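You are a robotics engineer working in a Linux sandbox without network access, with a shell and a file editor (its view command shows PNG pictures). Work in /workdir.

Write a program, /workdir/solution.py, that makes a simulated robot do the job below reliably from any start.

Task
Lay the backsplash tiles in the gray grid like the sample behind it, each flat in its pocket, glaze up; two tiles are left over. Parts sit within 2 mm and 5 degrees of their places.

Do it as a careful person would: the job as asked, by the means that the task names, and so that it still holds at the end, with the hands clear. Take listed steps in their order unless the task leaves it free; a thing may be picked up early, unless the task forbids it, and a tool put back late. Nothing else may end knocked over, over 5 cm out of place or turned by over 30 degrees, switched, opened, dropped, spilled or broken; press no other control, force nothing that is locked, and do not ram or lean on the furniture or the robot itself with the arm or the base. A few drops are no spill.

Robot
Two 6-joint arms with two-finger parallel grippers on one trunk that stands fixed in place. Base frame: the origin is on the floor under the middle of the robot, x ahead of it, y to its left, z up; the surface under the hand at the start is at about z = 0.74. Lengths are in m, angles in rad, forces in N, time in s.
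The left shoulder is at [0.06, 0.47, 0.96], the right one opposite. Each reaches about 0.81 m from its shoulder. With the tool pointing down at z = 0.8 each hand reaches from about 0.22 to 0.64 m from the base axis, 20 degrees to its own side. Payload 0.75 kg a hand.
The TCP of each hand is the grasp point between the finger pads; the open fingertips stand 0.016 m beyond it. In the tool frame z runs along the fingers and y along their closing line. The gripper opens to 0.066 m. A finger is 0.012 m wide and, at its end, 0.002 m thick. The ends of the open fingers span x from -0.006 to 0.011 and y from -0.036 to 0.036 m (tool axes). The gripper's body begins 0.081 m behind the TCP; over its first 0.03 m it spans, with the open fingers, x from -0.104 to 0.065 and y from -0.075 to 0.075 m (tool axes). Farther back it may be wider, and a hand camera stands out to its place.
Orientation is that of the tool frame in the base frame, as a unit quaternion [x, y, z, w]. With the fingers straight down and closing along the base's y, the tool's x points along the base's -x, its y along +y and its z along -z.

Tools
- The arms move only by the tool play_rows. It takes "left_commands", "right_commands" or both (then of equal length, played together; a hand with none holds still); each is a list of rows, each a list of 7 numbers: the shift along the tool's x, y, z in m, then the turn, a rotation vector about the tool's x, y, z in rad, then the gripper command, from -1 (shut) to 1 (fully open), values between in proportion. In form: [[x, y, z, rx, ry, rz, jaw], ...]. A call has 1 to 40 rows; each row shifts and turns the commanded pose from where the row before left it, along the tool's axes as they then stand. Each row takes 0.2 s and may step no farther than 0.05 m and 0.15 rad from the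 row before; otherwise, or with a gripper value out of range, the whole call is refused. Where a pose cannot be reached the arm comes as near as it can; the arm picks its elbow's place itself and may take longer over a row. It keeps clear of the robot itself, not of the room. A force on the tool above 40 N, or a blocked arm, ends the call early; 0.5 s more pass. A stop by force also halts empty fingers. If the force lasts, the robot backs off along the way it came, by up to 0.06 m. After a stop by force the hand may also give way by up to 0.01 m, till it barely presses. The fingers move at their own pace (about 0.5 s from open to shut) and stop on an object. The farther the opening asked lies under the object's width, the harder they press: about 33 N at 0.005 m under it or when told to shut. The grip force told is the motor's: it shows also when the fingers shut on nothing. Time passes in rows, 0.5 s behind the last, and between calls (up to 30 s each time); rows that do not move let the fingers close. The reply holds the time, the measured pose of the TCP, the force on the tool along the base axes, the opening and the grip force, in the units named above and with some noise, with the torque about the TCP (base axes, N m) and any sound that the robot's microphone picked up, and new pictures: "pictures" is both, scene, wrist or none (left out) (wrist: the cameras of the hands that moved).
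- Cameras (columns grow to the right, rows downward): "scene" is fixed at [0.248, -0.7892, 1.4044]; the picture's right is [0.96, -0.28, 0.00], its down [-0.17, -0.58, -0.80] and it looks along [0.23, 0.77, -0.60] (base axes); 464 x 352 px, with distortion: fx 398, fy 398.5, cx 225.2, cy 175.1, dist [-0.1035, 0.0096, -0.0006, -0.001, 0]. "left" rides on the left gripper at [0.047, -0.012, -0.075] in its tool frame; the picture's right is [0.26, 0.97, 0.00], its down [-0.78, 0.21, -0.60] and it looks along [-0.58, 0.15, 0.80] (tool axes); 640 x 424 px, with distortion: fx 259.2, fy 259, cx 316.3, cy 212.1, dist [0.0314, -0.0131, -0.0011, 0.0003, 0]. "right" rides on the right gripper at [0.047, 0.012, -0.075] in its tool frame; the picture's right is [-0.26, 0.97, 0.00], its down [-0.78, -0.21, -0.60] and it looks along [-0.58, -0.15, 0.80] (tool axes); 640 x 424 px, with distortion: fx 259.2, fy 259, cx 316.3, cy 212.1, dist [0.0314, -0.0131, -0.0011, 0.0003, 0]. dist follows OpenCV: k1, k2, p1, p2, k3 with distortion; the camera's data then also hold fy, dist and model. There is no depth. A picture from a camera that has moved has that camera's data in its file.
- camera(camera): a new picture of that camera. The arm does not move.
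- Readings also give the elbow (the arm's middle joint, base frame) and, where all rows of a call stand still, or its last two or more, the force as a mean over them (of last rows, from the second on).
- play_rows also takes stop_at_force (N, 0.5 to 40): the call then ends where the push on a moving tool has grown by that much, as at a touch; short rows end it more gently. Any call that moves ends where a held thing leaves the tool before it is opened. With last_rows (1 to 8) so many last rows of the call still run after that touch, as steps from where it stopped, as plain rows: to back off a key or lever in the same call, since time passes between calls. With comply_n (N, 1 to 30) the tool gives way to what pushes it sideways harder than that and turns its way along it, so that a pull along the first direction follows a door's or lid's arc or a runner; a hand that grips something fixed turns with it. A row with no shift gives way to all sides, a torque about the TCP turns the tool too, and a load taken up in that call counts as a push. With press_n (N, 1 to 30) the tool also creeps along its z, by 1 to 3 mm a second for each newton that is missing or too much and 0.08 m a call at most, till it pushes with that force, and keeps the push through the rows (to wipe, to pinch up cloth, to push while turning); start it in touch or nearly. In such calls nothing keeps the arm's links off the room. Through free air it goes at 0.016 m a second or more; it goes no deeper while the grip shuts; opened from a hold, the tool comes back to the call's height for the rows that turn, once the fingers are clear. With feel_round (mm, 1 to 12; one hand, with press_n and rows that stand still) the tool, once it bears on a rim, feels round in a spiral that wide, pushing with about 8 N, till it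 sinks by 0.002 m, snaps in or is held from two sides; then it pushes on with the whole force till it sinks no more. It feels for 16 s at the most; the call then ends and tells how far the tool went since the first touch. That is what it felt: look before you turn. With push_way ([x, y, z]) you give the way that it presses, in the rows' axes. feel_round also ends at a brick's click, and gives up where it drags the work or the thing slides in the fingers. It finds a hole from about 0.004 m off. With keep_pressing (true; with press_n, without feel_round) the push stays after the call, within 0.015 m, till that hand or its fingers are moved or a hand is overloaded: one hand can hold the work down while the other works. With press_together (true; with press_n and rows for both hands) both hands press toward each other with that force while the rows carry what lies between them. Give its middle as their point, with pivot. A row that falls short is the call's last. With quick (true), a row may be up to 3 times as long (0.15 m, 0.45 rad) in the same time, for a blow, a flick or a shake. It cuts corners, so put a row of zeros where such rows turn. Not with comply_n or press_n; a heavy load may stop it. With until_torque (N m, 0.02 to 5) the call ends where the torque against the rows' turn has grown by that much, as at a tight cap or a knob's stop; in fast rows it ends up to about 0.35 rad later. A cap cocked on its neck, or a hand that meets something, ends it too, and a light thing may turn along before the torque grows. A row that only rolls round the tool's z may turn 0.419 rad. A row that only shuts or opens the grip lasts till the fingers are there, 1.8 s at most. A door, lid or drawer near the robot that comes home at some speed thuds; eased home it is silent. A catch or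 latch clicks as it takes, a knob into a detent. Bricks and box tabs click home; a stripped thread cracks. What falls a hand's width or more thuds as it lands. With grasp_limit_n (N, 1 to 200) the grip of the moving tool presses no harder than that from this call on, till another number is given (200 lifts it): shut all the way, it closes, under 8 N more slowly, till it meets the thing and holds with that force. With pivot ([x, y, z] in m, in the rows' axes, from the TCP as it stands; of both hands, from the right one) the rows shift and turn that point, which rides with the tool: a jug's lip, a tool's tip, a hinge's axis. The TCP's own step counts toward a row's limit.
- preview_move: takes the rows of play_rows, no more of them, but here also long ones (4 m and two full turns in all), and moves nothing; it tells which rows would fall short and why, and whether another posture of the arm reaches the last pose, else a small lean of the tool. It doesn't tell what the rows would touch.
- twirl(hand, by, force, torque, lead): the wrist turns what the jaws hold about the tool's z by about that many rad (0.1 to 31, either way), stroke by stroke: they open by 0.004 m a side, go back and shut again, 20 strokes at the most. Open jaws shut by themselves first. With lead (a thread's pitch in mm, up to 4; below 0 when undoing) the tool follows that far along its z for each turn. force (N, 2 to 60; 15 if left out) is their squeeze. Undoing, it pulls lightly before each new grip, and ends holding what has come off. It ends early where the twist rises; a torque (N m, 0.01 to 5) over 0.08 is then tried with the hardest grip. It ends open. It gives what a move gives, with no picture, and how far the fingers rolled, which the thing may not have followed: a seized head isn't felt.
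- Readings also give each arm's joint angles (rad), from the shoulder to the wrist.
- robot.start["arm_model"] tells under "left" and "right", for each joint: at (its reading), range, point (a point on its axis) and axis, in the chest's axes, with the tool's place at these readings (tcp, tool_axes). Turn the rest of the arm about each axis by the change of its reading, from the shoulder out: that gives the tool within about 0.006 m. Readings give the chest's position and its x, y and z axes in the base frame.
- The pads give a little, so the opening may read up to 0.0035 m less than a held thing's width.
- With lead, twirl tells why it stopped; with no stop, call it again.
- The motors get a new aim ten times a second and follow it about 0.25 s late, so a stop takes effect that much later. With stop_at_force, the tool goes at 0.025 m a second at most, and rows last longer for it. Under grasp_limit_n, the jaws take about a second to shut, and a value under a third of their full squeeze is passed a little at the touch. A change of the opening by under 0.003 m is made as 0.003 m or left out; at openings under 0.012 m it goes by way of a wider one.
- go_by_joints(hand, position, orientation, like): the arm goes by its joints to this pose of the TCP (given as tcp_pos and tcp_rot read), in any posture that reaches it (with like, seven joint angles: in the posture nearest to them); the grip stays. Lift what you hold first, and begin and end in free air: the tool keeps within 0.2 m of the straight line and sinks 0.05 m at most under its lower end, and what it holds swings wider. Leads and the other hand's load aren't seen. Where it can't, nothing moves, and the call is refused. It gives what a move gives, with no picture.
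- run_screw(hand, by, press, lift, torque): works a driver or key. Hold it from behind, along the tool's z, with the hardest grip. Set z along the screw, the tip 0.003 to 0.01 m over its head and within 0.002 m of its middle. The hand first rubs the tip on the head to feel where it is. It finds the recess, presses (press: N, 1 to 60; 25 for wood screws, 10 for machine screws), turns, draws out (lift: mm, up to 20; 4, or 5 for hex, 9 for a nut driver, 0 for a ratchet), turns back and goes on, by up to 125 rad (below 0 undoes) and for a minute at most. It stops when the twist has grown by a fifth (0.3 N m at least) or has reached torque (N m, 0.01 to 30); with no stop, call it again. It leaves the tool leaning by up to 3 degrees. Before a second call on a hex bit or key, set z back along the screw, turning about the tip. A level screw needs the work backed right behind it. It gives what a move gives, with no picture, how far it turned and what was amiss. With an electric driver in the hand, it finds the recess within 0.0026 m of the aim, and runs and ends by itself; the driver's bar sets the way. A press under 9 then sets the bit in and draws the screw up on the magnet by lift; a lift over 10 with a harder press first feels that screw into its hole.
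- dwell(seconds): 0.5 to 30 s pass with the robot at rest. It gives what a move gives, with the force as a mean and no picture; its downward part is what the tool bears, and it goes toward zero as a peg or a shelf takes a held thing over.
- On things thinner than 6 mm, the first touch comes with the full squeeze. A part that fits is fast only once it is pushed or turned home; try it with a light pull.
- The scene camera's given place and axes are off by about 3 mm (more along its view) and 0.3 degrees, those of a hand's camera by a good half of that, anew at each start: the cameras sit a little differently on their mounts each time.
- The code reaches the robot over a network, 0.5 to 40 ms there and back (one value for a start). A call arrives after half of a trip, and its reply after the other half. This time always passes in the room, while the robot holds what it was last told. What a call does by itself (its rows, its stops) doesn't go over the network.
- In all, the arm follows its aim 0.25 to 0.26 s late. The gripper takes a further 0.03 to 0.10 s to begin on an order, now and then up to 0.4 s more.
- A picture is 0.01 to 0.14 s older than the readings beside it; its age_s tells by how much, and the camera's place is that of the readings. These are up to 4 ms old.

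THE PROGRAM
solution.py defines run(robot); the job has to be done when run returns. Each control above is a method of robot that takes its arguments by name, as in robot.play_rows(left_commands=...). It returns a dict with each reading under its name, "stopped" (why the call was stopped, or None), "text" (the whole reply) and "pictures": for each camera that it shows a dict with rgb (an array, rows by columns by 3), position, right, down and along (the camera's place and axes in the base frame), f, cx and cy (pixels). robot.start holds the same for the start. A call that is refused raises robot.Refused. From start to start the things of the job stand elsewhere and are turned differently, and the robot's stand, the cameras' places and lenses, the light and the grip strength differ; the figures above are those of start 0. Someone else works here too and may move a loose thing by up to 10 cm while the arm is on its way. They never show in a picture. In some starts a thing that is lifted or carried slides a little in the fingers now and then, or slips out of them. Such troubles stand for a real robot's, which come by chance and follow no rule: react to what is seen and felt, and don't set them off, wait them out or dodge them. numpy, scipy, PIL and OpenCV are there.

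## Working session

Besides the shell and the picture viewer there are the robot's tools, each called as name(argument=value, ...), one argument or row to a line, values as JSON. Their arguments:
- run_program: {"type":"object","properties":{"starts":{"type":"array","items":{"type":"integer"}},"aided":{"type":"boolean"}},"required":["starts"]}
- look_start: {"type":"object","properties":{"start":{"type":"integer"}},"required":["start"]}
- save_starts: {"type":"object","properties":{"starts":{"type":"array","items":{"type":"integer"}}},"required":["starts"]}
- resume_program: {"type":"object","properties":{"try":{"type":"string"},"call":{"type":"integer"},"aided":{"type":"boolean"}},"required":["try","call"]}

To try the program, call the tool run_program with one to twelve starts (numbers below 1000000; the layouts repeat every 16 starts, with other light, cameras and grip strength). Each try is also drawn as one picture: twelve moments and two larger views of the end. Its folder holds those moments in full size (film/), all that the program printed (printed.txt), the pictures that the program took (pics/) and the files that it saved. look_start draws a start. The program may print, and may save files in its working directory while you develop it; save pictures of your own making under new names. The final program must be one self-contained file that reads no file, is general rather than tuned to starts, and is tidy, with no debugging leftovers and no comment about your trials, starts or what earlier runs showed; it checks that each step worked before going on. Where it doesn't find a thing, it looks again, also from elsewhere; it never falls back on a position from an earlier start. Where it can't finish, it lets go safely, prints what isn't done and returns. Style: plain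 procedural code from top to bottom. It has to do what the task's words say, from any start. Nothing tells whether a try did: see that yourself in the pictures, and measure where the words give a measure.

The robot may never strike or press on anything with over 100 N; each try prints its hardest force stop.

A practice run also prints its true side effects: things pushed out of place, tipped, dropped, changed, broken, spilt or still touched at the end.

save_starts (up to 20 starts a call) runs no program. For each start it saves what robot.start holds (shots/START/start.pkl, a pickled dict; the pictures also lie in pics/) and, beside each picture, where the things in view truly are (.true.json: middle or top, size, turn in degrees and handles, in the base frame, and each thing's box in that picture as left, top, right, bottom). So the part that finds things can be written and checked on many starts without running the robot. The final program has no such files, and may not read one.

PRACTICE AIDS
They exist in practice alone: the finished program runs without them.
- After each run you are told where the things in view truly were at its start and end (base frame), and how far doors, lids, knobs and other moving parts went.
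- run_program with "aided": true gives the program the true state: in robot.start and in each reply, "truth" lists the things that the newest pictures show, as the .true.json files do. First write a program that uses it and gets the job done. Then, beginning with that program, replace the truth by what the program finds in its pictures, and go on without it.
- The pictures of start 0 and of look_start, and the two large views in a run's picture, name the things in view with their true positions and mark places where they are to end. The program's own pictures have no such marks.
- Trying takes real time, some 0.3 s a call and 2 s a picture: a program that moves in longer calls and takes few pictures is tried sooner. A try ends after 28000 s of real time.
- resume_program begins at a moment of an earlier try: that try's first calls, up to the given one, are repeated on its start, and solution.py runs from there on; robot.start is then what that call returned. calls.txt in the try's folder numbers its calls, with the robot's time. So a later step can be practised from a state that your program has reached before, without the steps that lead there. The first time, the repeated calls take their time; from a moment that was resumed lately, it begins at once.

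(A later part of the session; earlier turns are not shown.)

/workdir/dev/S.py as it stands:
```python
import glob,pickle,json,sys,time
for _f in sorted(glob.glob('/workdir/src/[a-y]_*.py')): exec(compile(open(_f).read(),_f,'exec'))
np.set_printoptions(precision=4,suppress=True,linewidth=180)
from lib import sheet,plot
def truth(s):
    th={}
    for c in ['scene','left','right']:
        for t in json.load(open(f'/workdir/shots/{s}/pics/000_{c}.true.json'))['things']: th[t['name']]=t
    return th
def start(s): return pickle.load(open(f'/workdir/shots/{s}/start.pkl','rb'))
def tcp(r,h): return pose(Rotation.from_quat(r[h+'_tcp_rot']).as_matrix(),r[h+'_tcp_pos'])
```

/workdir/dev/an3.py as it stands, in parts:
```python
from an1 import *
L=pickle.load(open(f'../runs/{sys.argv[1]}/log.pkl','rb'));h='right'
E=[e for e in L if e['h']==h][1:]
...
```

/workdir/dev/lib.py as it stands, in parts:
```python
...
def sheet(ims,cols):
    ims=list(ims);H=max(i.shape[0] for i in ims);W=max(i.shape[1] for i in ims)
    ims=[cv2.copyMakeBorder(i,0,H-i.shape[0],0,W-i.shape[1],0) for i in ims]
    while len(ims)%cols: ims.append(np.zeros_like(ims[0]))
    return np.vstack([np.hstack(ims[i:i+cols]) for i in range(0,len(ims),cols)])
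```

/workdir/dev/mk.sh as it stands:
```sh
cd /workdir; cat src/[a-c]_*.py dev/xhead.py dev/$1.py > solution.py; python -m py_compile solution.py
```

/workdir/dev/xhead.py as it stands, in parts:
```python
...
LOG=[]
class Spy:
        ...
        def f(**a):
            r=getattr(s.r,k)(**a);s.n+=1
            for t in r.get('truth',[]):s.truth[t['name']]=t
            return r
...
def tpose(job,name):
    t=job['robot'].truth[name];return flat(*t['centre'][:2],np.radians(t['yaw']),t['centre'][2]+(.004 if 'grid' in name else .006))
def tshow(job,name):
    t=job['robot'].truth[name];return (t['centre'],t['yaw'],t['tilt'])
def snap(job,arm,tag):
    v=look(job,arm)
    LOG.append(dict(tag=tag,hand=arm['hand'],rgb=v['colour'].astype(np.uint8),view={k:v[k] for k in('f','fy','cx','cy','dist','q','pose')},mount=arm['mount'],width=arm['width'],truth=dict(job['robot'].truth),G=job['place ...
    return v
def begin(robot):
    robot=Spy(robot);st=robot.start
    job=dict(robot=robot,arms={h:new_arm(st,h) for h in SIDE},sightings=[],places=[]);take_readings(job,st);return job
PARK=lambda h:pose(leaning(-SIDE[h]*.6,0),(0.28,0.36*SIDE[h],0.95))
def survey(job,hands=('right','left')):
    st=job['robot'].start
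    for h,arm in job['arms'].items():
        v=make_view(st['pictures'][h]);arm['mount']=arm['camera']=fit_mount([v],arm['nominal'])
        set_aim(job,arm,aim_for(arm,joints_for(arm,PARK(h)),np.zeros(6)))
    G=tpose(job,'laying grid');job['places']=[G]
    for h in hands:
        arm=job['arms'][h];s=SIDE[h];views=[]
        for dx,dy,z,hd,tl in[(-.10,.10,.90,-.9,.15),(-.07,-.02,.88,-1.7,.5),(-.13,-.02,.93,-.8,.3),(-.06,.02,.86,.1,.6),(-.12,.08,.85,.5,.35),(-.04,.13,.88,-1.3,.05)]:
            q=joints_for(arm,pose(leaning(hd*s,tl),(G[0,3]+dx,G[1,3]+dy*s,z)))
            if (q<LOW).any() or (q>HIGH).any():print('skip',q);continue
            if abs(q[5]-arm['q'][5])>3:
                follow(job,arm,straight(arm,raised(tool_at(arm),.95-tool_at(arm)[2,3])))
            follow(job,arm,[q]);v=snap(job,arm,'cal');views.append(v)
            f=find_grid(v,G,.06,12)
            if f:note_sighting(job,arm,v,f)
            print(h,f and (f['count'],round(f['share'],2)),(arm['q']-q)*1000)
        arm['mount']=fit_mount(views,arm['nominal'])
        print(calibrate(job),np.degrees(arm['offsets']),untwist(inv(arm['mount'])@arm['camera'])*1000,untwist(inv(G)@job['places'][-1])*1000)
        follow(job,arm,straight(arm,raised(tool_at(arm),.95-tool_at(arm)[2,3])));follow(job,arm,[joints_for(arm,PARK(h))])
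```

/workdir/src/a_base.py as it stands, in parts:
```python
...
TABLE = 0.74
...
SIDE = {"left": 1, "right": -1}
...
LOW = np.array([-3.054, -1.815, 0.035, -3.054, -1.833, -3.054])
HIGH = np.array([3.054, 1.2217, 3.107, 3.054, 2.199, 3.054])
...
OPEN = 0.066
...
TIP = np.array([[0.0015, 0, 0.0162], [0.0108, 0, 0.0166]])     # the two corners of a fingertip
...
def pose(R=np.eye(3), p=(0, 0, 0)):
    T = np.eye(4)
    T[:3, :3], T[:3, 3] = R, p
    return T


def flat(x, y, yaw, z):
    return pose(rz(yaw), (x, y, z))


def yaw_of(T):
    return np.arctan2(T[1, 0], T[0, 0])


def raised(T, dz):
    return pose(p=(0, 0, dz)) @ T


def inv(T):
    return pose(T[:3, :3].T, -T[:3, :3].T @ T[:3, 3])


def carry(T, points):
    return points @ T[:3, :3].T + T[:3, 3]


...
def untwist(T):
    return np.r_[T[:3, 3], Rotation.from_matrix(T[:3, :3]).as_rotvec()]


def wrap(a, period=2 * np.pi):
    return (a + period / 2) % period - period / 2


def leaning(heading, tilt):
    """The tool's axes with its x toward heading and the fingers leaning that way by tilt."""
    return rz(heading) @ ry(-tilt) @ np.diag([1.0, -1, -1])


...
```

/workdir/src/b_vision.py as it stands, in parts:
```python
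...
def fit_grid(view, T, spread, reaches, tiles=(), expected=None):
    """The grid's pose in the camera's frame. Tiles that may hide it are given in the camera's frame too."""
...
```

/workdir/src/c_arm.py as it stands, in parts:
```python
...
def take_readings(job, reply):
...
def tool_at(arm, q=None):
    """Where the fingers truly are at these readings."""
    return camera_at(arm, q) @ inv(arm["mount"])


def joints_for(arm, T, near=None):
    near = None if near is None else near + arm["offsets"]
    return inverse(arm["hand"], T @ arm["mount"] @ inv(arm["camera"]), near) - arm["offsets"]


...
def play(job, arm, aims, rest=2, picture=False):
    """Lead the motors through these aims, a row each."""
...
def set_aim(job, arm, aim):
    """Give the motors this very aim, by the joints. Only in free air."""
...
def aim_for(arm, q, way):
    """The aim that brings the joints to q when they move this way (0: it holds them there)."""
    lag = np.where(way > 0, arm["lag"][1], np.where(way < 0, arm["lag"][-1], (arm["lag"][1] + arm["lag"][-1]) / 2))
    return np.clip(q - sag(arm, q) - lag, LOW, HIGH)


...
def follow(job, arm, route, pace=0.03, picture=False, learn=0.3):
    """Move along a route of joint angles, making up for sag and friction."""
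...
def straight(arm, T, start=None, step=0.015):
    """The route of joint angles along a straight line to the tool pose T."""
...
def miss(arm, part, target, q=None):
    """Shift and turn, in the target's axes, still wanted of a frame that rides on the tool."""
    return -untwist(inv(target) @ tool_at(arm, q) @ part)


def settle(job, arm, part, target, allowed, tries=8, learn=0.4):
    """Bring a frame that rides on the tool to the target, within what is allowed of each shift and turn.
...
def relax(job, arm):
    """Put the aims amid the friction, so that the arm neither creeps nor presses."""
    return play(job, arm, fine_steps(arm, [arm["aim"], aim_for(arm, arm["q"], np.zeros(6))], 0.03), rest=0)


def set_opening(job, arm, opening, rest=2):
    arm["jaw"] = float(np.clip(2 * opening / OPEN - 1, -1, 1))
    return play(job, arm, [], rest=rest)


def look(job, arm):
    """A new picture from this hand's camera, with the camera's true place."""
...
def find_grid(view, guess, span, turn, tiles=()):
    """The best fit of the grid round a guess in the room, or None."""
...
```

View /workdir/dev/m.png

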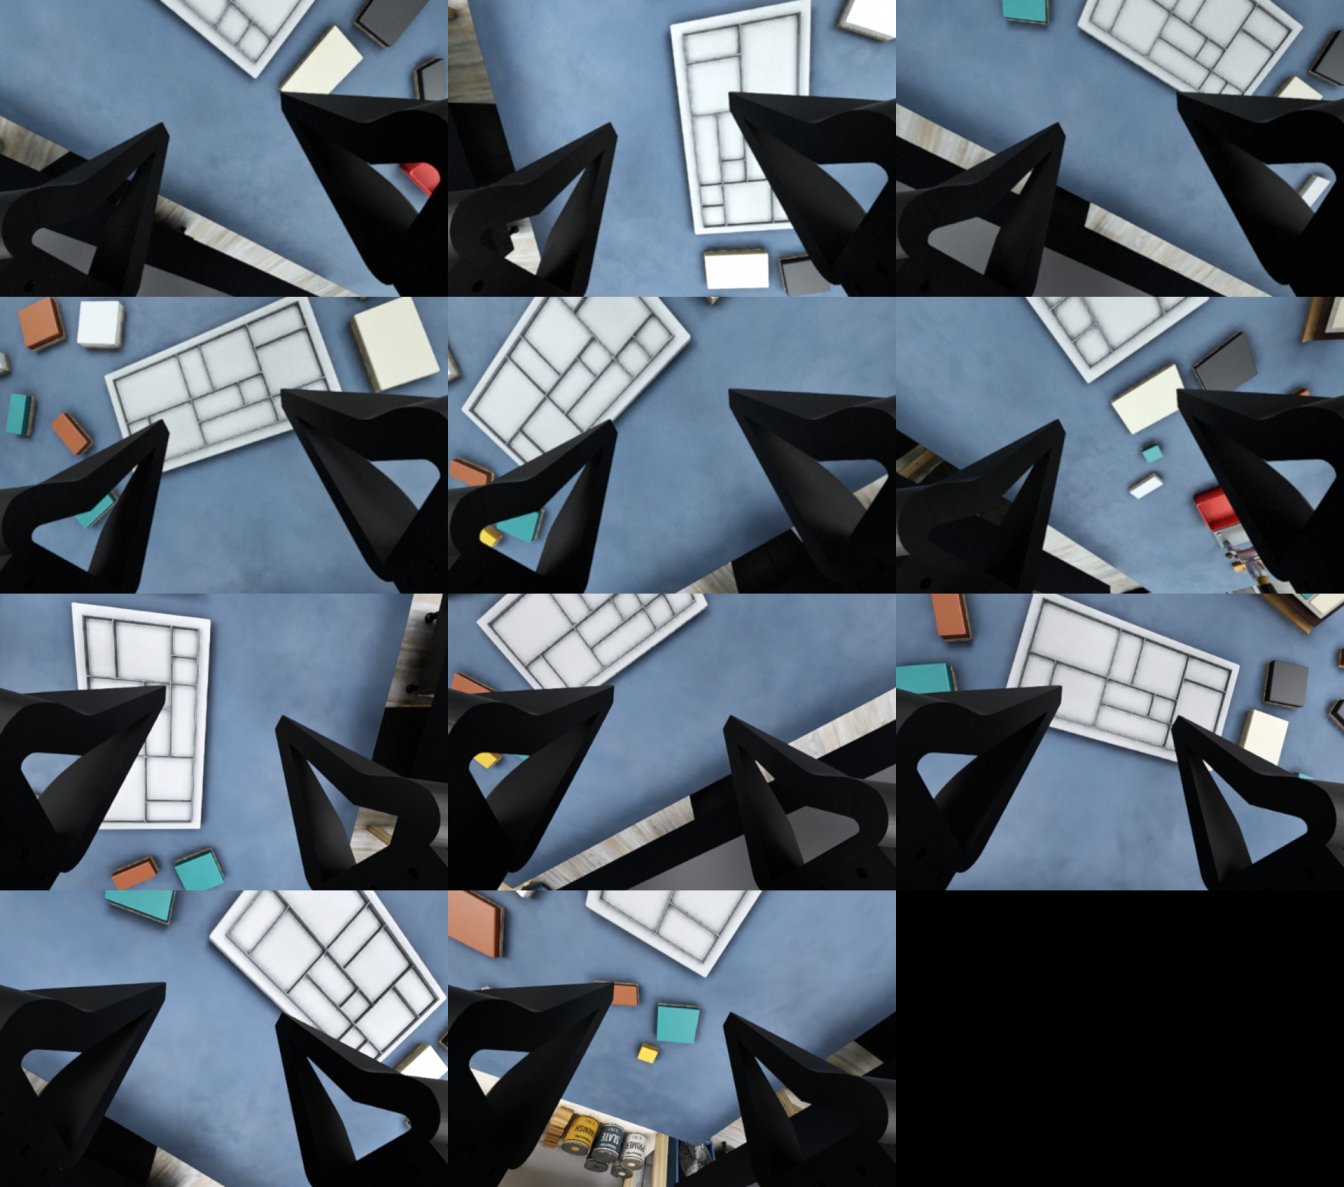

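```bash
cat > /workdir/dev/e6.py <<'E'
def run(robot):
    job=begin(robot);robot=job['robot'];h='right';arm=job['arms'][h]
    for a in job['arms'].values():set_aim(job,a,aim_for(a,joints_for(a,PARK(a['hand'])),np.zeros(6)))
    T=pose(leaning(0,.4),(.47,-.08,.85));follow(job,arm,[joints_for(arm,T)]);relax(job,arm);set_aim(job,arm,arm['aim']);robot.dwell(seconds=3)
    def test(name,f,n=14):
        P=[];Q=[];t=job['reply']['clock']
        for i in range(n):
            r=f(i);take_readings(job,r);P.append(r[h+'_tcp_pos']);Q.append(arm['q']-arm['aim'])
        P=np.array(P)*1000;Q=np.array(Q)*1000
        print(f'{name:10}',round((r['clock']-t)/n,1),P.std(0),Q.std(0).round(1),Q.mean(0).round(),Q[:,3].round().astype(int),Q[:,4].round().astype(int))
    pr=lambda rows,**k:robot.play_rows(right_commands=rows,**k)
    J=lambda i:[.6,1][i%2];Z=lambda j:[0,0,0,0,0,0,j]
    test('zero',lambda i:pr([Z(1)]))
    test('jaw',lambda i:pr([Z(J(i))]))
    test('jaw+rest',lambda i:pr([Z(J(i))]*4))
    test('tiny',lambda i:pr([[0,0,1e-5*(-1)**i,0,0,0,1]]))
    test('tiny+rest',lambda i:pr([[0,0,1e-5*(-1)**i,0,0,0,1],Z(1),Z(1)]))
    test('small',lambda i:pr([[0,0,3e-4*(-1)**i,0,0,0,1]]))
    test('tiny+jaw',lambda i:pr([[0,0,1e-5*(-1)**i,0,0,0,J(i)]]))
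    test('small+jaw',lambda i:pr([[0,0,3e-4*(-1)**i,0,0,0,J(i)]]))
    test('jaw3mm',lambda i:pr([Z([.88,1][i%2])]))
    test('quickjaw',lambda i:pr([Z(J(i))],quick=True))
    test('limitjaw',lambda i:pr([Z(J(i))],grasp_limit_n=200))
    test('zero',lambda i:pr([Z(1)]))
    def g(i):
        set_aim(job,arm,arm['aim']+1e-4*(-1)**i);return job['reply']
    test('gbj',g)
    test('both',lambda i:robot.play_rows(right_commands=[Z(J(i))],left_commands=[Z(1)]))
    test('updown',lambda i:pr([[0,0,-.01,0,0,0,1],Z(1),Z(1),[0,0,.01,0,0,0,1],Z(1),Z(1)]))
E
sh /workdir/dev/mk.sh e6
```

```text
(no output)
```

run_program(
  starts=[12],
  aided=true,
)

```text
start 12: the program ran to its end; ended at 219 s after 217 calls; force stops 0; side effects: none; picture: runs/008_start12/film.png
truly, at the start (base frame, m): laying grid middle [0.501, -0.007, 0.748], turned -88.0 degrees; large cream tile middle [0.488, -0.191, 0.746], turned 1.0 degrees; short brown tile middle [0.51, 0.186, 0.746], turned 27.0 degrees; square teal tile middle [0.424, 0.184, 0.746], turned -64.0 degrees; short black tile middle [0.566, -0.314, 0.746], turned -110.0 degrees; square white tile middle [0.631, 0.108, 0.746], turned -112.0 degrees; short white tile middle [0.418, -0.326, 0.746], turned 12.0 degrees; square black tile middle [0.575, -0.203, 0.746], turned -81.0 degrees; short teal tile middle [0.559, 0.255, 0.746], turned 155.0 degrees; small yellow tile middle [0.435, 0.25, 0.746], turned -82.0 degrees; long brown tile middle [0.652, -0.319, 0.746], turned -80.0 degrees; small teal tile middle [0.458, -0.265, 0.746], turned 179.0 degrees; small cream tile middle [0.612, 0.328, 0.746], turned -165.0 degrees; small white tile middle [0.64, 0.275, 0.746], turned -90.0 degrees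; square brown tile middle [0.665, 0.19, 0.746], turned -90.0 degrees
truly, at the end (base frame, m): laying grid middle [0.501, -0.007, 0.748], turned -88.0 degrees; large cream tile middle [0.488, -0.191, 0.746], turned 1.0 degrees; short brown tile middle [0.51, 0.186, 0.746], turned 27.0 degrees; square teal tile middle [0.424, 0.184, 0.746], turned -64.0 degrees; short black tile middle [0.566, -0.314, 0.746], turned -110.0 degrees; square white tile middle [0.631, 0.108, 0.746], turned -112.0 degrees; square black tile middle [0.575, -0.203, 0.746], turned -81.0 degrees; short teal tile middle [0.559, 0.255, 0.746], turned 155.0 degrees; small yellow tile middle [0.435, 0.25, 0.746], turned -82.0 degrees; long brown tile middle [0.652, -0.319, 0.746], turned -80.0 degrees; small teal tile middle [0.458, -0.265, 0.746], turned 179.0 degrees; small cream tile middle [0.612, 0.328, 0.746], turned -165.0 degrees; mosaic sample middle [0.748, -0.115, 0.817], turned -104.0 degrees; square brown tile middle [0.665, 0.19, 0.746], turned -90.0 degrees; small white tile middle [0.64, 0.275, 0.746], turned -90.0 degrees; scrap tray middle [0.52, -0.46, 0.751], turned -90.0 degrees
zero       1.0 [0.06 0.1  0.28] [0.2 0.6 0.7 0.6 1.  1. ] [-0. 22. 10.  6.  0. -2.] [6 6 6 6 6 6 6 6 6 6 6 6 8 8] [ 0  0  0  0  0  0  1  1  2  2  2  2 -1 -1]
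jaw        0.9 [0.33 0.51 0.25] [0.3 0.7 1.1 1.7 2.8 1.4] [-1. 21. 10.  4. -0.  0.] [4 5 4 3 2 5 4 2 2 8 3 6 7 5] [-4  3  1  3  0  0 -1 -1  0  0  2  2 -8 -2]
jaw+rest   1.5 [0.35 0.38 0.33] [0.3 0.4 1.1 1.7 2.1 2.4] [-0. 20.  9.  2.  2.  1.] [ 1  4  2  5  0  2  4  2 -1  0  2  1  2  4] [ 2  2  0  1  0  2  4 -1  7  1  0  5  4  0]
tiny       0.7 [0.06 0.08 0.06] [0.4 0.4 0.7 1.4 0.7 1. ] [-1. 19. 10.  7. -1. -5.] [4 4 4 8 8 8 8 8 8 8 7 7 7 7] [ 0  0  0 -1 -2 -2 -2 -2 -2 -2 -2 -2 -2 -2]
tiny+rest  1.1 [0.13 0.11 0.27] [0.3 0.4 1.4 0.7 1.6 1. ] [-1. 19.  9.  7.  0. -3.] [7 7 7 6 6 6 6 6 6 7 8 8 8 8] [-2 -2 -2  0  1  1  2  2  2  3  0  0  1  1]
small      0.7 [0.14 0.05 0.05] [0.2 0.3 0.8 0.2 0.4 0.4] [-2. 20.  6.  8.  2. -5.] [8 8 8 8 8 8 8 8 8 8 8 8 8 8] [1 1 1 2 2 2 2 2 1 1 2 2 2 2]
tiny+jaw   0.9 [0.52 0.63 0.21] [0.3 0.8 1.4 1.5 3.3 2. ] [-1. 19.  7.  3.  2.  0.] [5 4 4 5 3 2 3 0 2 2 2 2 0 2] [ 3 -2  3  1  8  1  4  7  0 -1 -1 -1  0  7]
small+jaw  0.9 [0.27 0.47 0.15] [0.3 0.5 1.1 1.5 2.3 1.3] [-1. 19.  7.  3.  4.  1.] [3 1 2 3 3 1 4 2 3 6 2 3 6 5] [ 4  9  6 -1  5  6  1  2  4  4  1  4  1  4]
jaw3mm     0.9 [0.42 0.61 0.27] [0.3 0.9 1.7 1.9 2.6 1. ] [-0. 19.  7.  2.  3.  1.] [6 0 0 0 0 0 1 6 3 4 4 3 3 3] [ 7  4  2  2  1  1  2  1  4  5 -2 -1  4  6]
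quickjaw   0.9 [0.3  0.59 0.16] [0.3 0.5 0.9 1.4 3.3 1.3] [-0. 19.  7.  2.  1.  1.] [ 2  5  4  2  3  3  1  1  4  4  1  2 -1  2] [-3 -2  0  2  5  9 -1 -2  0 -1  3  5  2 -1]
limitjaw   0.9 [0.43 0.47 0.15] [0.3 0.3 0.7 1.6 2.6 2.1] [-0. 19.  8.  3.  2. -0.] [2 1 3 1 6 4 3 3 3 3 7 5 2 2] [-2 -2  0  2  0  1  7 -1  4  3  3  5  1  5]
zero       0.7 [0.   0.06 0.05] [0.1 0.1 0.3 0.  0.2 0. ] [-0. 19.  8.  2.  6.  1.] [2 2 2 2 2 2 2 2 2 2 2 2 2 2] [5 5 5 5 5 6 6 6 6 6 6 6 6 6]
gbj        0.7 [0.   0.05 0.03] [0.1 0.1 0.2 0.1 0.2 0.1] [-0. 19.  7.  2.  6.  1.] [2 2 2 2 2 2 2 2 2 2 2 2 2 2] [6 6 6 6 6 6 6 6 6 7 6 7 6 7]
both       0.9 [0.27 0.5  0.14] [0.2 0.5 1.  0.8 2.8 1.1] [ 0. 19.  7.  2.  2.  1.] [4 1 3 3 2 2 3 3 1 1 1 3 2 2] [ 3  3  0  0  2  2  5 10 -1 -1 -2  3  2  2]
updown     1.7 [0.18 0.24 0.16] [0.5 0.4 0.9 0.8 1.4 0.6] [ 1. 14.  8.  2.  7.  1.] [2 3 3 2 3 2 2 3 3 3 3 2 4 2] [ 7  5  5  8  7  8  8  6  6  7  6  9 10  9]
```

```bash
cd /workdir; cat runs/008_start12/printed.txt
```

```text
zero       1.0 [0.06 0.1  0.28] [0.2 0.6 0.7 0.6 1.  1. ] [-0. 22. 10.  6.  0. -2.] [6 6 6 6 6 6 6 6 6 6 6 6 8 8] [ 0  0  0  0  0  0  1  1  2  2  2  2 -1 -1]
jaw        0.9 [0.33 0.51 0.25] [0.3 0.7 1.1 1.7 2.8 1.4] [-1. 21. 10.  4. -0.  0.] [4 5 4 3 2 5 4 2 2 8 3 6 7 5] [-4  3  1  3  0  0 -1 -1  0  0  2  2 -8 -2]
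jaw+rest   1.5 [0.35 0.38 0.33] [0.3 0.4 1.1 1.7 2.1 2.4] [-0. 20.  9.  2.  2.  1.] [ 1  4  2  5  0  2  4  2 -1  0  2  1  2  4] [ 2  2  0  1  0  2  4 -1  7  1  0  5  4  0]
tiny       0.7 [0.06 0.08 0.06] [0.4 0.4 0.7 1.4 0.7 1. ] [-1. 19. 10.  7. -1. -5.] [4 4 4 8 8 8 8 8 8 8 7 7 7 7] [ 0  0  0 -1 -2 -2 -2 -2 -2 -2 -2 -2 -2 -2]
tiny+rest  1.1 [0.13 0.11 0.27] [0.3 0.4 1.4 0.7 1.6 1. ] [-1. 19.  9.  7.  0. -3.] [7 7 7 6 6 6 6 6 6 7 8 8 8 8] [-2 -2 -2  0  1  1  2  2  2  3  0  0  1  1]
small      0.7 [0.14 0.05 0.05] [0.2 0.3 0.8 0.2 0.4 0.4] [-2. 20.  6.  8.  2. -5.] [8 8 8 8 8 8 8 8 8 8 8 8 8 8] [1 1 1 2 2 2 2 2 1 1 2 2 2 2]
tiny+jaw   0.9 [0.52 0.63 0.21] [0.3 0.8 1.4 1.5 3.3 2. ] [-1. 19.  7.  3.  2.  0.] [5 4 4 5 3 2 3 0 2 2 2 2 0 2] [ 3 -2  3  1  8  1  4  7  0 -1 -1 -1  0  7]
small+jaw  0.9 [0.27 0.47 0.15] [0.3 0.5 1.1 1.5 2.3 1.3] [-1. 19.  7.  3.  4.  1.] [3 1 2 3 3 1 4 2 3 6 2 3 6 5] [ 4  9  6 -1  5  6  1  2  4  4  1  4  1  4]
jaw3mm     0.9 [0.42 0.61 0.27] [0.3 0.9 1.7 1.9 2.6 1. ] [-0. 19.  7.  2.  3.  1.] [6 0 0 0 0 0 1 6 3 4 4 3 3 3] [ 7  4  2  2  1  1  2  1  4  5 -2 -1  4  6]
quickjaw   0.9 [0.3  0.59 0.16] [0.3 0.5 0.9 1.4 3.3 1.3] [-0. 19.  7.  2.  1.  1.] [ 2  5  4  2  3  3  1  1  4  4  1  2 -1  2] [-3 -2  0  2  5  9 -1 -2  0 -1  3  5  2 -1]
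limitjaw   0.9 [0.43 0.47 0.15] [0.3 0.3 0.7 1.6 2.6 2.1] [-0. 19.  8.  3.  2. -0.] [2 1 3 1 6 4 3 3 3 3 7 5 2 2] [-2 -2  0  2  0  1  7 -1  4  3  3  5  1  5]
zero       0.7 [0.   0.06 0.05] [0.1 0.1 0.3 0.  0.2 0. ] [-0. 19.  8.  2.  6.  1.] [2 2 2 2 2 2 2 2 2 2 2 2 2 2] [5 5 5 5 5 6 6 6 6 6 6 6 6 6]
gbj        0.7 [0.   0.05 0.03] [0.1 0.1 0.2 0.1 0.2 0.1] [-0. 19.  7.  2.  6.  1.] [2 2 2 2 2 2 2 2 2 2 2 2 2 2] [6 6 6 6 6 6 6 6 6 7 6 7 6 7]
both       0.9 [0.27 0.5  0.14] [0.2 0.5 1.  0.8 2.8 1.1] [ 0. 19.  7.  2.  2.  1.] [4 1 3 3 2 2 3 3 1 1 1 3 2 2] [ 3  3  0  0  2  2  5 10 -1 -1 -2  3  2  2]
updown     1.7 [0.18 0.24 0.16] [0.5 0.4 0.9 0.8 1.4 0.6] [ 1. 14.  8.  2.  7.  1.] [2 3 3 2 3 2 2 3 3 3 3 2 4 2] [ 7  5  5  8  7  8  8  6  6  7  6  9 10  9]
```

```bash
cat > /workdir/dev/e7.py <<'E'
def run(robot):
    job=begin(robot);robot=job['robot'];h='right';arm=job['arms'][h]
    for a in job['arms'].values():set_aim(job,a,aim_for(a,joints_for(a,PARK(a['hand'])),np.zeros(6)))
    G=tpose(job,'laying grid')
    T=pose(leaning(0,.55),(.50,-.04,.80));follow(job,arm,[joints_for(arm,raised(T,.1)),joints_for(arm,T)]);relax(job,arm);set_aim(job,arm,arm['aim']);robot.dwell(seconds=3)
    v=look(job,arm);f=find_grid(v,G,.06,12);F0=f['pose'];C0=v['pose'];M=arm['mount']
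    def test(name,g,n):
        for i in range(n):
            g(i);v=snap(job,arm,name);f=fit_grid(v,F0,[.03]*3+[.15]*3,(10,8,6,4,3,2,2,2))
            a=untwist(M@inv(C0)@v['pose']@inv(M))*1000;b=untwist(M@F0@inv(f['pose'])@inv(M))*1000
            print(f'{name:6}',f['count'],a.round(1),b.round(1))
    test('zero',lambda i:play(job,arm,[],rest=3),4)
    test('jaw',lambda i:set_opening(job,arm,[.06,.066][i%2]),12)
    def mv(i):
        play(job,arm,[arm['aim']+np.array([0,0,0,.002,0,0])*(1 if i<6 else -1)])
    test('j4',mv,14)
    def mv(i):
        play(job,arm,[arm['aim']+np.array([0,0,0,0,.002,0])*(1 if i<6 else -1)])
    test('j5',mv,14)
E
sh /workdir/dev/mk.sh e7
```

```text
(no output)
```

run_program(
  starts=[12],
  aided=true,
)

```text
start 12: the program ran to its end; ended at 73 s after 96 calls; force stops 0; side effects: none; picture: runs/009_start12/film.png
truly, at the start (base frame, m): laying grid middle [0.501, -0.007, 0.748], turned -88.0 degrees; large cream tile middle [0.488, -0.191, 0.746], turned 1.0 degrees; short brown tile middle [0.51, 0.186, 0.746], turned 27.0 degrees; square teal tile middle [0.424, 0.184, 0.746], turned -64.0 degrees; short black tile middle [0.566, -0.314, 0.746], turned -110.0 degrees; square white tile middle [0.631, 0.108, 0.746], turned -112.0 degrees; short white tile middle [0.418, -0.326, 0.746], turned 12.0 degrees; square black tile middle [0.575, -0.203, 0.746], turned -81.0 degrees; short teal tile middle [0.559, 0.255, 0.746], turned 155.0 degrees; small yellow tile middle [0.435, 0.25, 0.746], turned -82.0 degrees; long brown tile middle [0.652, -0.319, 0.746], turned -80.0 degrees; small teal tile middle [0.458, -0.265, 0.746], turned 179.0 degrees; small cream tile middle [0.612, 0.328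, 0.746], turned -165.0 degrees; small white tile middle [0.64, 0.275, 0.746], turned -90.0 degrees; square brown tile middle [0.665, 0.19, 0.746], turned -90.0 degrees
truly, at the end (base frame, m): laying grid middle [0.501, -0.007, 0.748], turned -88.0 degrees; large cream tile middle [0.488, -0.191, 0.746], turned 1.0 degrees; short brown tile middle [0.51, 0.186, 0.746], turned 27.0 degrees; square teal tile middle [0.424, 0.184, 0.746], turned -64.0 degrees; short black tile middle [0.566, -0.314, 0.746], turned -110.0 degrees; square white tile middle [0.631, 0.108, 0.746], turned -112.0 degrees; short white tile middle [0.418, -0.326, 0.746], turned 12.0 degrees; square black tile middle [0.575, -0.203, 0.746], turned -81.0 degrees; short teal tile middle [0.559, 0.255, 0.746], turned 155.0 degrees; small yellow tile middle [0.435, 0.25, 0.746], turned -82.0 degrees; long brown tile middle [0.652, -0.319, 0.746], turned -80.0 degrees; small cream tile middle [0.612, 0.328, 0.746], turned -165.0 degrees; mosaic sample middle [0.748, -0.115, 0.817], turned -104.0 degrees; square brown tile middle [0.665, 0.19, 0.746], turned -90.0 degrees; small white tile middle [0.64, 0.275, 0.746], turned -90.0 degrees; scrap tray middle [0.52, -0.46, 0.751], turned -90.0 degrees
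1.6 -0.6  6.8  4.6  2.1]
jaw    255 [ 1.2 -0.2 -1.   0.2  3.1  1.9] [ 1.3 -0.3 -0.7  1.   3.4  2. ]
jaw    242 [ 1.7 -0.4 -1.   0.7  6.4  3.1] [ 2.1 -0.4 -0.7  0.7  4.7  2.9]
jaw    260 [ 1.4 -1.4 -0.9  6.6  4.   0.5] [ 1.6 -1.6 -0.8  6.8  3.2  0.7]
jaw    239 [ 2.2 -1.  -1.   4.7  8.  -0.1] [ 2.3 -1.1 -0.8  4.9  7.   0.1]
jaw    243 [ 1.6 -1.2 -0.7  5.5  5.   2.4] [ 1.8 -1.3 -0.8  5.6  4.   2.2]
j4     249 [ 1.8 -1.4 -0.7  6.8  5.5  2.4] [ 1.9 -1.5 -0.8  7.1  4.2  2.3]
j4     265 [ 1.7 -1.4 -0.7  6.4  5.2  2.4] [ 1.7 -1.4 -0.8  6.6  5.5  2.1]
j4     255 [ 1.7 -1.4 -0.8  6.4  5.3  2.5] [ 1.8 -1.4 -0.8  6.8  4.9  2.3]
j4     258 [ 1.5 -1.6 -0.9  7.5  5.   3. ] [ 1.6 -1.6 -0.8  7.9  4.7  3.3]
j4     261 [ 1.2 -1.6 -0.9  7.7  4.2  3.5] [ 1.4 -1.6 -0.9  8.4  4.   3.8]
j4     264 [ 1.2 -1.6 -0.9  7.6  4.1  3.5] [ 1.3 -1.6 -0.9  8.3  3.8  3.6]
j4     254 [ 1.1 -1.5 -1.   7.6  4.   3.5] [ 1.2 -1.6 -0.9  8.3  4.7  3.4]
j4     250 [ 1.1 -1.5 -1.   7.5  3.9  3.5] [ 1.3 -1.6 -0.9  7.9  2.4  3.6]
j4     254 [ 1.  -1.6 -0.9  7.7  3.4  3.9] [ 1.2 -1.7 -0.9  7.7  2.7  3.9]
j4     258 [ 1.1 -1.6 -1.   7.8  3.4  4. ] [ 1.2 -1.7 -1.   8.4  3.2  3.9]
j4     257 [ 1.1 -1.6 -1.   7.9  3.4  4. ] [ 1.3 -1.7 -1.   8.1  2.4  4.2]
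j4     254 [ 1.8 -1.1 -1.2  4.5  7.6  0.1] [ 2.2 -1.  -1.   4.9  6.9  0.3]
j4     251 [ 1.8 -1.1 -1.2  4.5  7.7  0.1] [ 2.2 -1.1 -1.1  4.6  6.9  0.2]
j4     257 [ 1.8 -0.7 -1.2  2.4  7.1  0.3] [ 2.1 -0.6 -1.1  2.6  6.9  0.4]
j5     259 [ 1.8 -0.7 -1.2  2.6  7.3  0.5] [ 2.2 -0.7 -1.2  2.9  7.6  0.5]
j5     249 [ 1.8 -0.2 -1.1 -0.7  6.2  0.3] [ 2.2 -0.  -1.2 -0.2  5.2  0.6]
j5     264 [ 1.9 -0.3 -1.1 -0.7  6.2  0.1] [ 2.2 -0.1 -1.2 -0.3  6.1  0.2]
j5     253 [ 1.9 -0.3 -1.1 -0.4  6.3  0.1] [ 2.2 -0.1 -1.2  0.1  6.1 -0. ]
j5     253 [ 1.8  0.4 -1.4 -2.9  5.6 -0.1] [ 2.1  0.4 -1.2 -2.4  4.4  0.2]
j5     250 [ 1.8  0.4 -1.4 -3.1  5.5 -0.1] [ 2.   0.5 -1.1 -2.9  3.9 -0.2]
j5     257 [ 1.8  0.5 -1.4 -3.2  5.4 -0.1] [ 1.9  0.5 -1.1 -2.7  5.3 -0. ]
j5     248 [ 1.1  1.3 -1.2 -7.5  2.9 -1. ] [ 1.6  1.4 -1.1 -7.   2.1 -1.1]
j5     252 [ 1.3  1.2 -1.3 -7.1  3.2 -0.7] [ 1.8  1.3 -1.2 -6.7  3.4 -0.5]
j5     255 [ 2.7 -0.5 -1.4  1.3  8.9 -2.8] [ 2.8 -0.5 -1.3  1.9  9.3 -2.8]
j5     262 [ 2.7 -0.4 -1.4  1.2  8.8 -2.9] [ 2.9 -0.5 -1.3  1.9  8.4 -2.7]
j5     259 [ 2.7 -0.5 -1.5  1.2  8.9 -2.9] [ 3.  -0.6 -1.3  1.6  7.7 -2.7]
j5     256 [ 2.6 -0.1 -1.6 -0.4  8.5 -2.9] [ 2.8 -0.3 -1.4  0.2  8.3 -2.6]
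j5     250 [ 2.5 -0.  -1.5 -1.9  7.9 -3.1] [ 2.8  0.  -1.4 -1.6  7.7 -2.8]
```

```bash
cd /workdir; head -22 runs/009_start12/printed.txt
```

```text
zero   255 [ 0.3 -0.3 -0.2  0.5  0.4  0.3] [ 0.3 -0.2 -0.1  0.  -0.6  0.1]
zero   254 [ 0.4 -0.4 -0.4  0.9  0.7  0.5] [ 0.5 -0.3 -0.3  0.6  0.6  0.4]
zero   264 [ 0.4 -0.4 -0.6  0.9  0.7  0.7] [ 0.7 -0.4 -0.4  1.3  1.5  0.6]
zero   245 [ 0.6 -0.5 -0.7  1.2  1.   0.8] [ 0.9 -0.5 -0.5  1.3  0.7  1. ]
jaw    256 [ 1.4 -0.6 -1.   2.5  4.2  1.2] [ 1.5 -0.8 -0.5  3.   3.7  1.3]
jaw    239 [ 2.1 -1.  -0.7  4.   8.6  3. ] [ 2.3 -1.1 -0.5  4.5  7.7  2.7]
jaw    252 [ 1.5 -1.4 -0.7  4.8  6.2  4.8] [ 1.8 -1.3 -0.5  4.9  5.5  4.7]
jaw    265 [ 1.5 -1.3 -0.8  4.4  5.6  3.3] [ 1.8 -1.2 -0.6  4.7  4.7  3.5]
jaw    244 [ 1.8 -1.1 -0.5  4.   5.   1.8] [ 1.8 -1.2 -0.6  4.1  4.   1.7]
jaw    249 [ 2.1 -0.5 -0.7  0.4  7.7  4.7] [ 2.3 -0.4 -0.7  1.   7.5  4.7]
jaw    252 [ 1.7 -1.4 -0.9  6.7  6.2  1.9] [ 1.9 -1.6 -0.6  6.8  4.6  2.1]
jaw    255 [ 1.2 -0.2 -1.   0.2  3.1  1.9] [ 1.3 -0.3 -0.7  1.   3.4  2. ]
jaw    242 [ 1.7 -0.4 -1.   0.7  6.4  3.1] [ 2.1 -0.4 -0.7  0.7  4.7  2.9]
jaw    260 [ 1.4 -1.4 -0.9  6.6  4.   0.5] [ 1.6 -1.6 -0.8  6.8  3.2  0.7]
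jaw    239 [ 2.2 -1.  -1.   4.7  8.  -0.1] [ 2.3 -1.1 -0.8  4.9  7.   0.1]
jaw    243 [ 1.6 -1.2 -0.7  5.5  5.   2.4] [ 1.8 -1.3 -0.8  5.6  4.   2.2]
j4     249 [ 1.8 -1.4 -0.7  6.8  5.5  2.4] [ 1.9 -1.5 -0.8  7.1  4.2  2.3]
j4     265 [ 1.7 -1.4 -0.7  6.4  5.2  2.4] [ 1.7 -1.4 -0.8  6.6  5.5  2.1]
j4     255 [ 1.7 -1.4 -0.8  6.4  5.3  2.5] [ 1.8 -1.4 -0.8  6.8  4.9  2.3]
j4     258 [ 1.5 -1.6 -0.9  7.5  5.   3. ] [ 1.6 -1.6 -0.8  7.9  4.7  3.3]
j4     261 [ 1.2 -1.6 -0.9  7.7  4.2  3.5] [ 1.4 -1.6 -0.9  8.4  4.   3.8]
j4     264 [ 1.2 -1.6 -0.9  7.6  4.1  3.5] [ 1.3 -1.6 -0.9  8.3  3.8  3.6]
```

```bash
cd /workdir/dev; python - <<'E'
s=open('xhead.py').read()
a=s.index("        for dx,dy,z,hd,tl in");b=s.index("            if (q<LOW)")
s=s[:a]+"""        for dy,d,hd,tl in[(.05,.22,-.9,.15),(0,.20,-1.6,.6),(0,.30,-.8,.45),(0,.19,.1,.7),(.06,.2,.7,.35),(.03,.26,-.2,.1)]:
            R=leaning(hd*s,tl);q=joints_for(arm,pose(R,G[:3,3]+[0,dy*s,0]-R@(arm['mount'][:3,3]+d*np.array([-.3,0,.954]))))
"""+s[b:]
s+='''
def tip_z(arm):
    return carry(tool_at(arm),np.vstack([TIP+[0,arm['width']/2,0],TIP-[0,arm['width']/2,0]]))[:,2]
def grasp_pose(T,heading,tilt,depth,along=0):
    "T: top middle of the tile"
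    R=leaning(yaw_of(T)+heading,tilt);low=TIP[0] if tilt>0.05 else TIP.mean(0)
    d=np.array([np.cos(yaw_of(T)+heading),np.sin(yaw_of(T)+heading),0])
    return pose(R,T[:3,3]+d*along-[0,0,depth]-R@low)
def best_heading(arm,T,tilt,opts):
    def cost(k):
        q=joints_for(arm,grasp_pose(T,k*np.pi/2,tilt,0));return abs(wrap(yaw_of(T)+k*np.pi/2+.2*SIDE[arm['hand']]))+9*((q<LOW+.03)|(q>HIGH-.03)).any()
    return min(opts,key=cost)*np.pi/2
def goto(job,arm,T,up=.86):
    A=tool_at(arm);q=joints_for(arm,raised(T,max(0,up-T[2,3])))
    follow(job,arm,straight(arm,raised(A,max(0,up-A[2,3])))+[q]+straight(arm,T,q))
'''
open('xhead.py','w').write(s)
E
cat > e8.py <<'E'
def run(robot):
    job=begin(robot);survey(job,('right',));robot=job['robot'];h='right';arm=job['arms'][h]
    tol=np.array([.001,.001,.0006,.012,.012,.012]);I=np.eye(4)
    for x,y,tl in((.38,-.1,0.),(.36,-.25,.5)):
        T=grasp_pose(flat(x,y,0,TABLE),0,tl,-.01);goto(job,arm,T);o=[]
        for k in range(10):
            follow(job,arm,straight(arm,raised(T,-.002*(k+1))),learn=0);o.append(tip_z(arm).min()*1000-740)
        print('touch',np.array(o),tip_z(arm)*1000-740,job['reply'][h+'_wrist_force']);snap(job,arm,'touch')
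    for name,tilt,depth,along,opts in[('small teal',.45,.004,0,range(4)),('short white',.0,.003,0,(0,2)),('large cream',.45,.004,0,(0,2)),('square black',.7,.003,0,range(4)),('large cream',.6,.006,-.025,(0,2)),('short black',.3,.002,0,(1,3))]:
        name+=' tile';P=tpose(job,name);hd=best_heading(arm,P,tilt,opts);T=grasp_pose(P,hd,tilt,depth,along);part=inv(T)@P
        set_opening(job,arm,OPEN,0);goto(job,arm,raised(T,.03));snap(job,arm,name+' hover')
        follow(job,arm,straight(arm,raised(T,.002)));settle(job,arm,part,P,tol);relax(job,arm);snap(job,arm,name+' down');print(name,tshow(job,name),'depth',752-tip_z(arm)*1000)
        set_opening(job,arm,0,4);snap(job,arm,name+' shut');print('  shut',tshow(job,name),arm['width'],arm['squeeze'],752-tip_z(arm)*1000)
        follow(job,arm,straight(arm,raised(T,.025)));snap(job,arm,name+' up');print('  up',tshow(job,name),arm['width'],miss(arm,part,raised(P,.025))*1000)
        follow(job,arm,straight(arm,pose(p=(-.08,0,.025))@T));follow(job,arm,straight(arm,raised(T,.025)));snap(job,arm,name+' moved');print('  moved',tshow(job,name),arm['width'],miss(arm,part,raised(P,.025))*1000)
        follow(job,arm,straight(arm,raised(T,.004)));settle(job,arm,part,raised(P,.004),tol);relax(job,arm);snap(job,arm,name+' low');a=tshow(job,name)
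        set_opening(job,arm,min(OPEN,arm['width']+.008),4);snap(job,arm,name+' free');print('  free',a,tshow(job,name),arm['width'])
    goto(job,arm,raised(T,.1))
    pickle.dump(LOG,open('log.pkl','wb'))
E
sh /workdir/dev/mk.sh e8
```

```text
(no output)
```

run_program(
  starts=[12],
  aided=true,
)

```text
start 12: the program ran to its end; ended at 253 s after 213 calls; force stops 2, the hardest at 44 N; side effects: none; picture: runs/010_start12/film.png
truly, at the start (base frame, m): laying grid middle [0.501, -0.007, 0.748], turned -88.0 degrees; large cream tile middle [0.488, -0.191, 0.746], turned 1.0 degrees; short brown tile middle [0.51, 0.186, 0.746], turned 27.0 degrees; square teal tile middle [0.424, 0.184, 0.746], turned -64.0 degrees; short black tile middle [0.566, -0.314, 0.746], turned -110.0 degrees; square white tile middle [0.631, 0.108, 0.746], turned -112.0 degrees; short white tile middle [0.418, -0.326, 0.746], turned 12.0 degrees; square black tile middle [0.575, -0.203, 0.746], turned -81.0 degrees; short teal tile middle [0.559, 0.255, 0.746], turned 155.0 degrees; small yellow tile middle [0.435, 0.25, 0.746], turned -82.0 degrees; long brown tile middle [0.652, -0.319, 0.746], turned -80.0 degrees; small teal tile middle [0.458, -0.265, 0.746], turned 179.0 degrees; small cream tile middle [0.612, 0.328, 0.746], turned -165.0 degrees; small white tile middle [0.64, 0.275, 0.746], turned -90.0 degrees; square brown tile middle [0.665, 0.19, 0.746], turned -90.0 degrees
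truly, at the end (base frame, m): laying grid middle [0.501, -0.005, 0.748], turned -88.0 degrees; large cream tile middle [0.505, -0.16, 0.746], turned -5.0 degrees; short brown tile middle [0.51, 0.186, 0.746], turned 27.0 degrees; square teal tile middle [0.424, 0.184, 0.746], turned -64.0 degrees; short black tile middle [0.57, -0.315, 0.746], turned -111.0 degrees; square white tile middle [0.631, 0.108, 0.746], turned -112.0 degrees; short white tile middle [0.416, -0.312, 0.746], turned 13.0 degrees; square black tile middle [0.579, -0.193, 0.746], turned -77.0 degrees; short teal tile middle [0.559, 0.255, 0.746], turned 155.0 degrees; small yellow tile middle [0.435, 0.25, 0.746], turned -82.0 degrees; long brown tile middle [0.652, -0.319, 0.746], turned -80.0 degrees; small teal tile middle [0.49, -0.311, 0.746], turned -168.0 degrees; small cream tile middle [0.612, 0.328, 0.746], turned -165.0 degrees; scrap tray middle [0.52, -0.46, 0.751], turned -90.0 degrees; mosaic sample middle [0.748, -0.115, 0.817], turned -104.0 degrees; faucet leaflet middle [0.819, -0.61, 0.873], turned -90.0 degrees
45]
  up ([0.49, -0.311, 0.746], -168.0, 0) 0.0 [  5.24   1.53 -16.75  16.93 -29.07   7.18]
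  moved ([0.49, -0.311, 0.746], -168.0, 0) 0.0 [-0.51 -0.49 -0.68 -5.04  1.85  1.29]
  free ([0.49, -0.311, 0.746], -168.0, 0) ([0.49, -0.311, 0.746], -168.0, 0) 0.008
short white tile ([0.418, -0.326, 0.746], 12.0, 0) depth [0.57 0.82 0.69 0.94]
  shut ([0.416, -0.312, 0.746], 13.0, 0) 0.0 18.2 [-1.98 -1.81 -1.98 -1.81]
  up ([0.416, -0.312, 0.746], 13.0, 0) 0.0 [ -6.75  -0.2  -12.79  -2.78  36.29   2.44]
  moved ([0.416, -0.312, 0.746], 13.0, 0) 0.0 [2.42 0.66 0.5  3.2  1.4  1.11]
  free ([0.416, -0.312, 0.746], 13.0, 0) ([0.416, -0.312, 0.746], 13.0, 0) 0.008
large cream tile ([0.488, -0.19, 0.746], 1.0, 0) depth [ 3.65 -0.02  4.07  0.4 ]
  shut ([0.489, -0.185, 0.747], 1.0, 0) 0.0521 24.0 [ 3.05 -0.66  3.35 -0.36]
  up ([0.487, -0.185, 0.778], 1.0, 1) 0.0521 [ 0.22  1.1  -6.73 -5.27 10.51  2.27]
  moved ([0.488, -0.185, 0.77], 1.0, 0) 0.0521 [-0.07  0.67  1.14 10.4  -0.83  6.2 ]
  free ([0.488, -0.184, 0.75], 1.0, 1) ([0.488, -0.184, 0.746], 1.0, 0) 0.0601
square black tile ([0.579, -0.201, 0.746], -80.0, 0) depth [ -3.37  -9.12  -4.31 -10.06]
  shut ([0.577, -0.183, 0.746], -82.0, 0) 0.0 18.2 [-3.64 -9.38 -3.64 -9.38]
  up ([0.576, -0.183, 0.746], -82.0, 0) 0.0 [  0.27  -0.27  -7.19  -8.07 -16.    10.98]
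  moved ([0.576, -0.183, 0.746], -82.0, 0) 0.0 [-5.8   4.39 14.33 27.88  2.3  11.79]
  free ([0.58, -0.177, 0.746], -82.0, 0) ([0.579, -0.179, 0.746], -82.0, 0) 0.0082
large cream tile ([0.499, -0.181, 0.746], 2.0, 0) depth [-2.87 -7.84 -4.27 -9.24]
  shut ([0.505, -0.16, 0.746], -5.0, 0) 0.0 19.0 [ 0.3 -4.6  0.3 -4.6]
  up ([0.505, -0.16, 0.746], -5.0, 0) 0.0 [  7.56  -4.55  -1.87 -25.71  -9.19  10.96]
  moved ([0.505, -0.16, 0.746], -5.0, 0) 0.0 [  5.18  11.26  26.9   15.21 -45.09  26.9 ]
STOPPED stopped in row 3 (right hand): the force on the tool passed its limit at 44 N (the readings are from after the stop); the commanded pose is now the measured one
  free ([0.505, -0.16, 0.746], -5.0, 0) ([0.505, -0.16, 0.746], -5.0, 0) 0.008
short black tile ([0.566, -0.314, 0.746], -110.0, 0) depth [-14.48 -17.18 -17.25 -19.95]
  shut ([0.566, -0.314, 0.746], -110.0, 0) 0.0 19.4 [-16.12 -18.84 -16.12 -18.84]
  up ([0.566, -0.314, 0.746], -110.0, 0) 0.0 [  3.12  -2.38 -10.31 -16.74 -16.83   3.08]
  moved ([0.566, -0.314, 0.746], -110.0, 0) 0.0 [-17.18 -11.07  -0.96   3.47  -3.3   41.16]
  free ([0.57, -0.315, 0.746], -111.0, 0) ([0.57, -0.315, 0.746], -111.0, 0) 0.008
```

```bash
cd /workdir; head -24 runs/010_start12/printed.txt
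```

```text
right (np.int64(321), np.float64(0.83)) [ 5.16 -0.45 -0.35  4.07  0.03  6.06]
right (np.int64(259), np.float64(0.75)) [-1.73 -4.56  6.22 -7.61 -4.26  0.38]
skip [ 0.84  0.53  1.21 -0.02  0.96 -3.1 ]
right (np.int64(314), np.float64(0.81)) [  0.8    8.42 -11.39   6.62   5.95  -7.58]
skip [ 0.9   1.22  0.2  -0.35  1.72 -1.59]
right (np.int64(393), np.float64(0.83)) [ -6.17 -57.66 109.89   6.17 -52.25   1.25]
[2.85 2.55 4.21 4.23] [ 1.01  0.28 -0.49 -5.11 -0.03  2.38] [ 0.28  0.23  0.01 -1.51  0.42  0.22] [ 6.37  6.    0.    0.    0.   -2.89]
touch [7.4  5.5  2.21 2.25 0.26 0.54 0.12 0.21 0.11 0.02] [0.39 0.02 0.79 0.42] [-3.6, -4.4, 19.0]
STOPPED stopped in row 2 (right hand): the force on the tool passed its limit at 44 N (the readings are from after the stop); the commanded pose is now the measured one
touch [5.87 6.91 3.23 2.33 2.29 2.36 2.25 2.51 2.54 2.54] [2.54 6.8  3.09 7.36] [-11.4, -4.4, 16.6]
small teal tile ([0.49, -0.311, 0.746], -168.0, 0) depth [-1.65 -5.44 -2.87 -6.66]
  shut ([0.49, -0.311, 0.746], -168.0, 0) 0.0 18.2 [-2.62 -6.45 -2.62 -6.45]
  up ([0.49, -0.311, 0.746], -168.0, 0) 0.0 [  5.24   1.53 -16.75  16.93 -29.07   7.18]
  moved ([0.49, -0.311, 0.746], -168.0, 0) 0.0 [-0.51 -0.49 -0.68 -5.04  1.85  1.29]
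  free ([0.49, -0.311, 0.746], -168.0, 0) ([0.49, -0.311, 0.746], -168.0, 0) 0.008
short white tile ([0.418, -0.326, 0.746], 12.0, 0) depth [0.57 0.82 0.69 0.94]
  shut ([0.416, -0.312, 0.746], 13.0, 0) 0.0 18.2 [-1.98 -1.81 -1.98 -1.81]
  up ([0.416, -0.312, 0.746], 13.0, 0) 0.0 [ -6.75  -0.2  -12.79  -2.78  36.29   2.44]
  moved ([0.416, -0.312, 0.746], 13.0, 0) 0.0 [2.42 0.66 0.5  3.2  1.4  1.11]
  free ([0.416, -0.312, 0.746], 13.0, 0) ([0.416, -0.312, 0.746], 13.0, 0) 0.008
large cream tile ([0.488, -0.19, 0.746], 1.0, 0) depth [ 3.65 -0.02  4.07  0.4 ]
  shut ([0.489, -0.185, 0.747], 1.0, 0) 0.0521 24.0 [ 3.05 -0.66  3.35 -0.36]
  up ([0.487, -0.185, 0.778], 1.0, 1) 0.0521 [ 0.22  1.1  -6.73 -5.27 10.51  2.27]
  moved ([0.488, -0.185, 0.77], 1.0, 0) 0.0521 [-0.07  0.67  1.14 10.4  -0.83  6.2 ]
```

```bash
cd /workdir/dev; cat > show.py <<'E'
from S import *
L=pickle.load(open(f'../runs/{sys.argv[1]}/log.pkl','rb'));sel=eval(sys.argv[2]);sc=float(sys.argv[3]) if len(sys.argv)>3 else .6
cols=int(sys.argv[4]) if len(sys.argv)>4 else 4
crop=eval(sys.argv[5]) if len(sys.argv)>5 else (0,0,640,424)
ims=[]
for i in sel:
    if i>=len(L):break
    im=cv2.resize(L[i]['rgb'][crop[1]:crop[3],crop[0]:crop[2],::-1],None,fx=sc,fy=sc,interpolation=cv2.INTER_AREA if sc<1 else cv2.INTER_CUBIC);cv2.putText(im,f"{i} {L[i]['tag']}",(3,im.shape[0]-6),0,.45,(0,255,255));ims.append(im)
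cv2.imwrite('m.png',sheet(ims,cols))
E
python show.py 010_start12 "range(4,28)" .6 4
```

```text
(no output)
```

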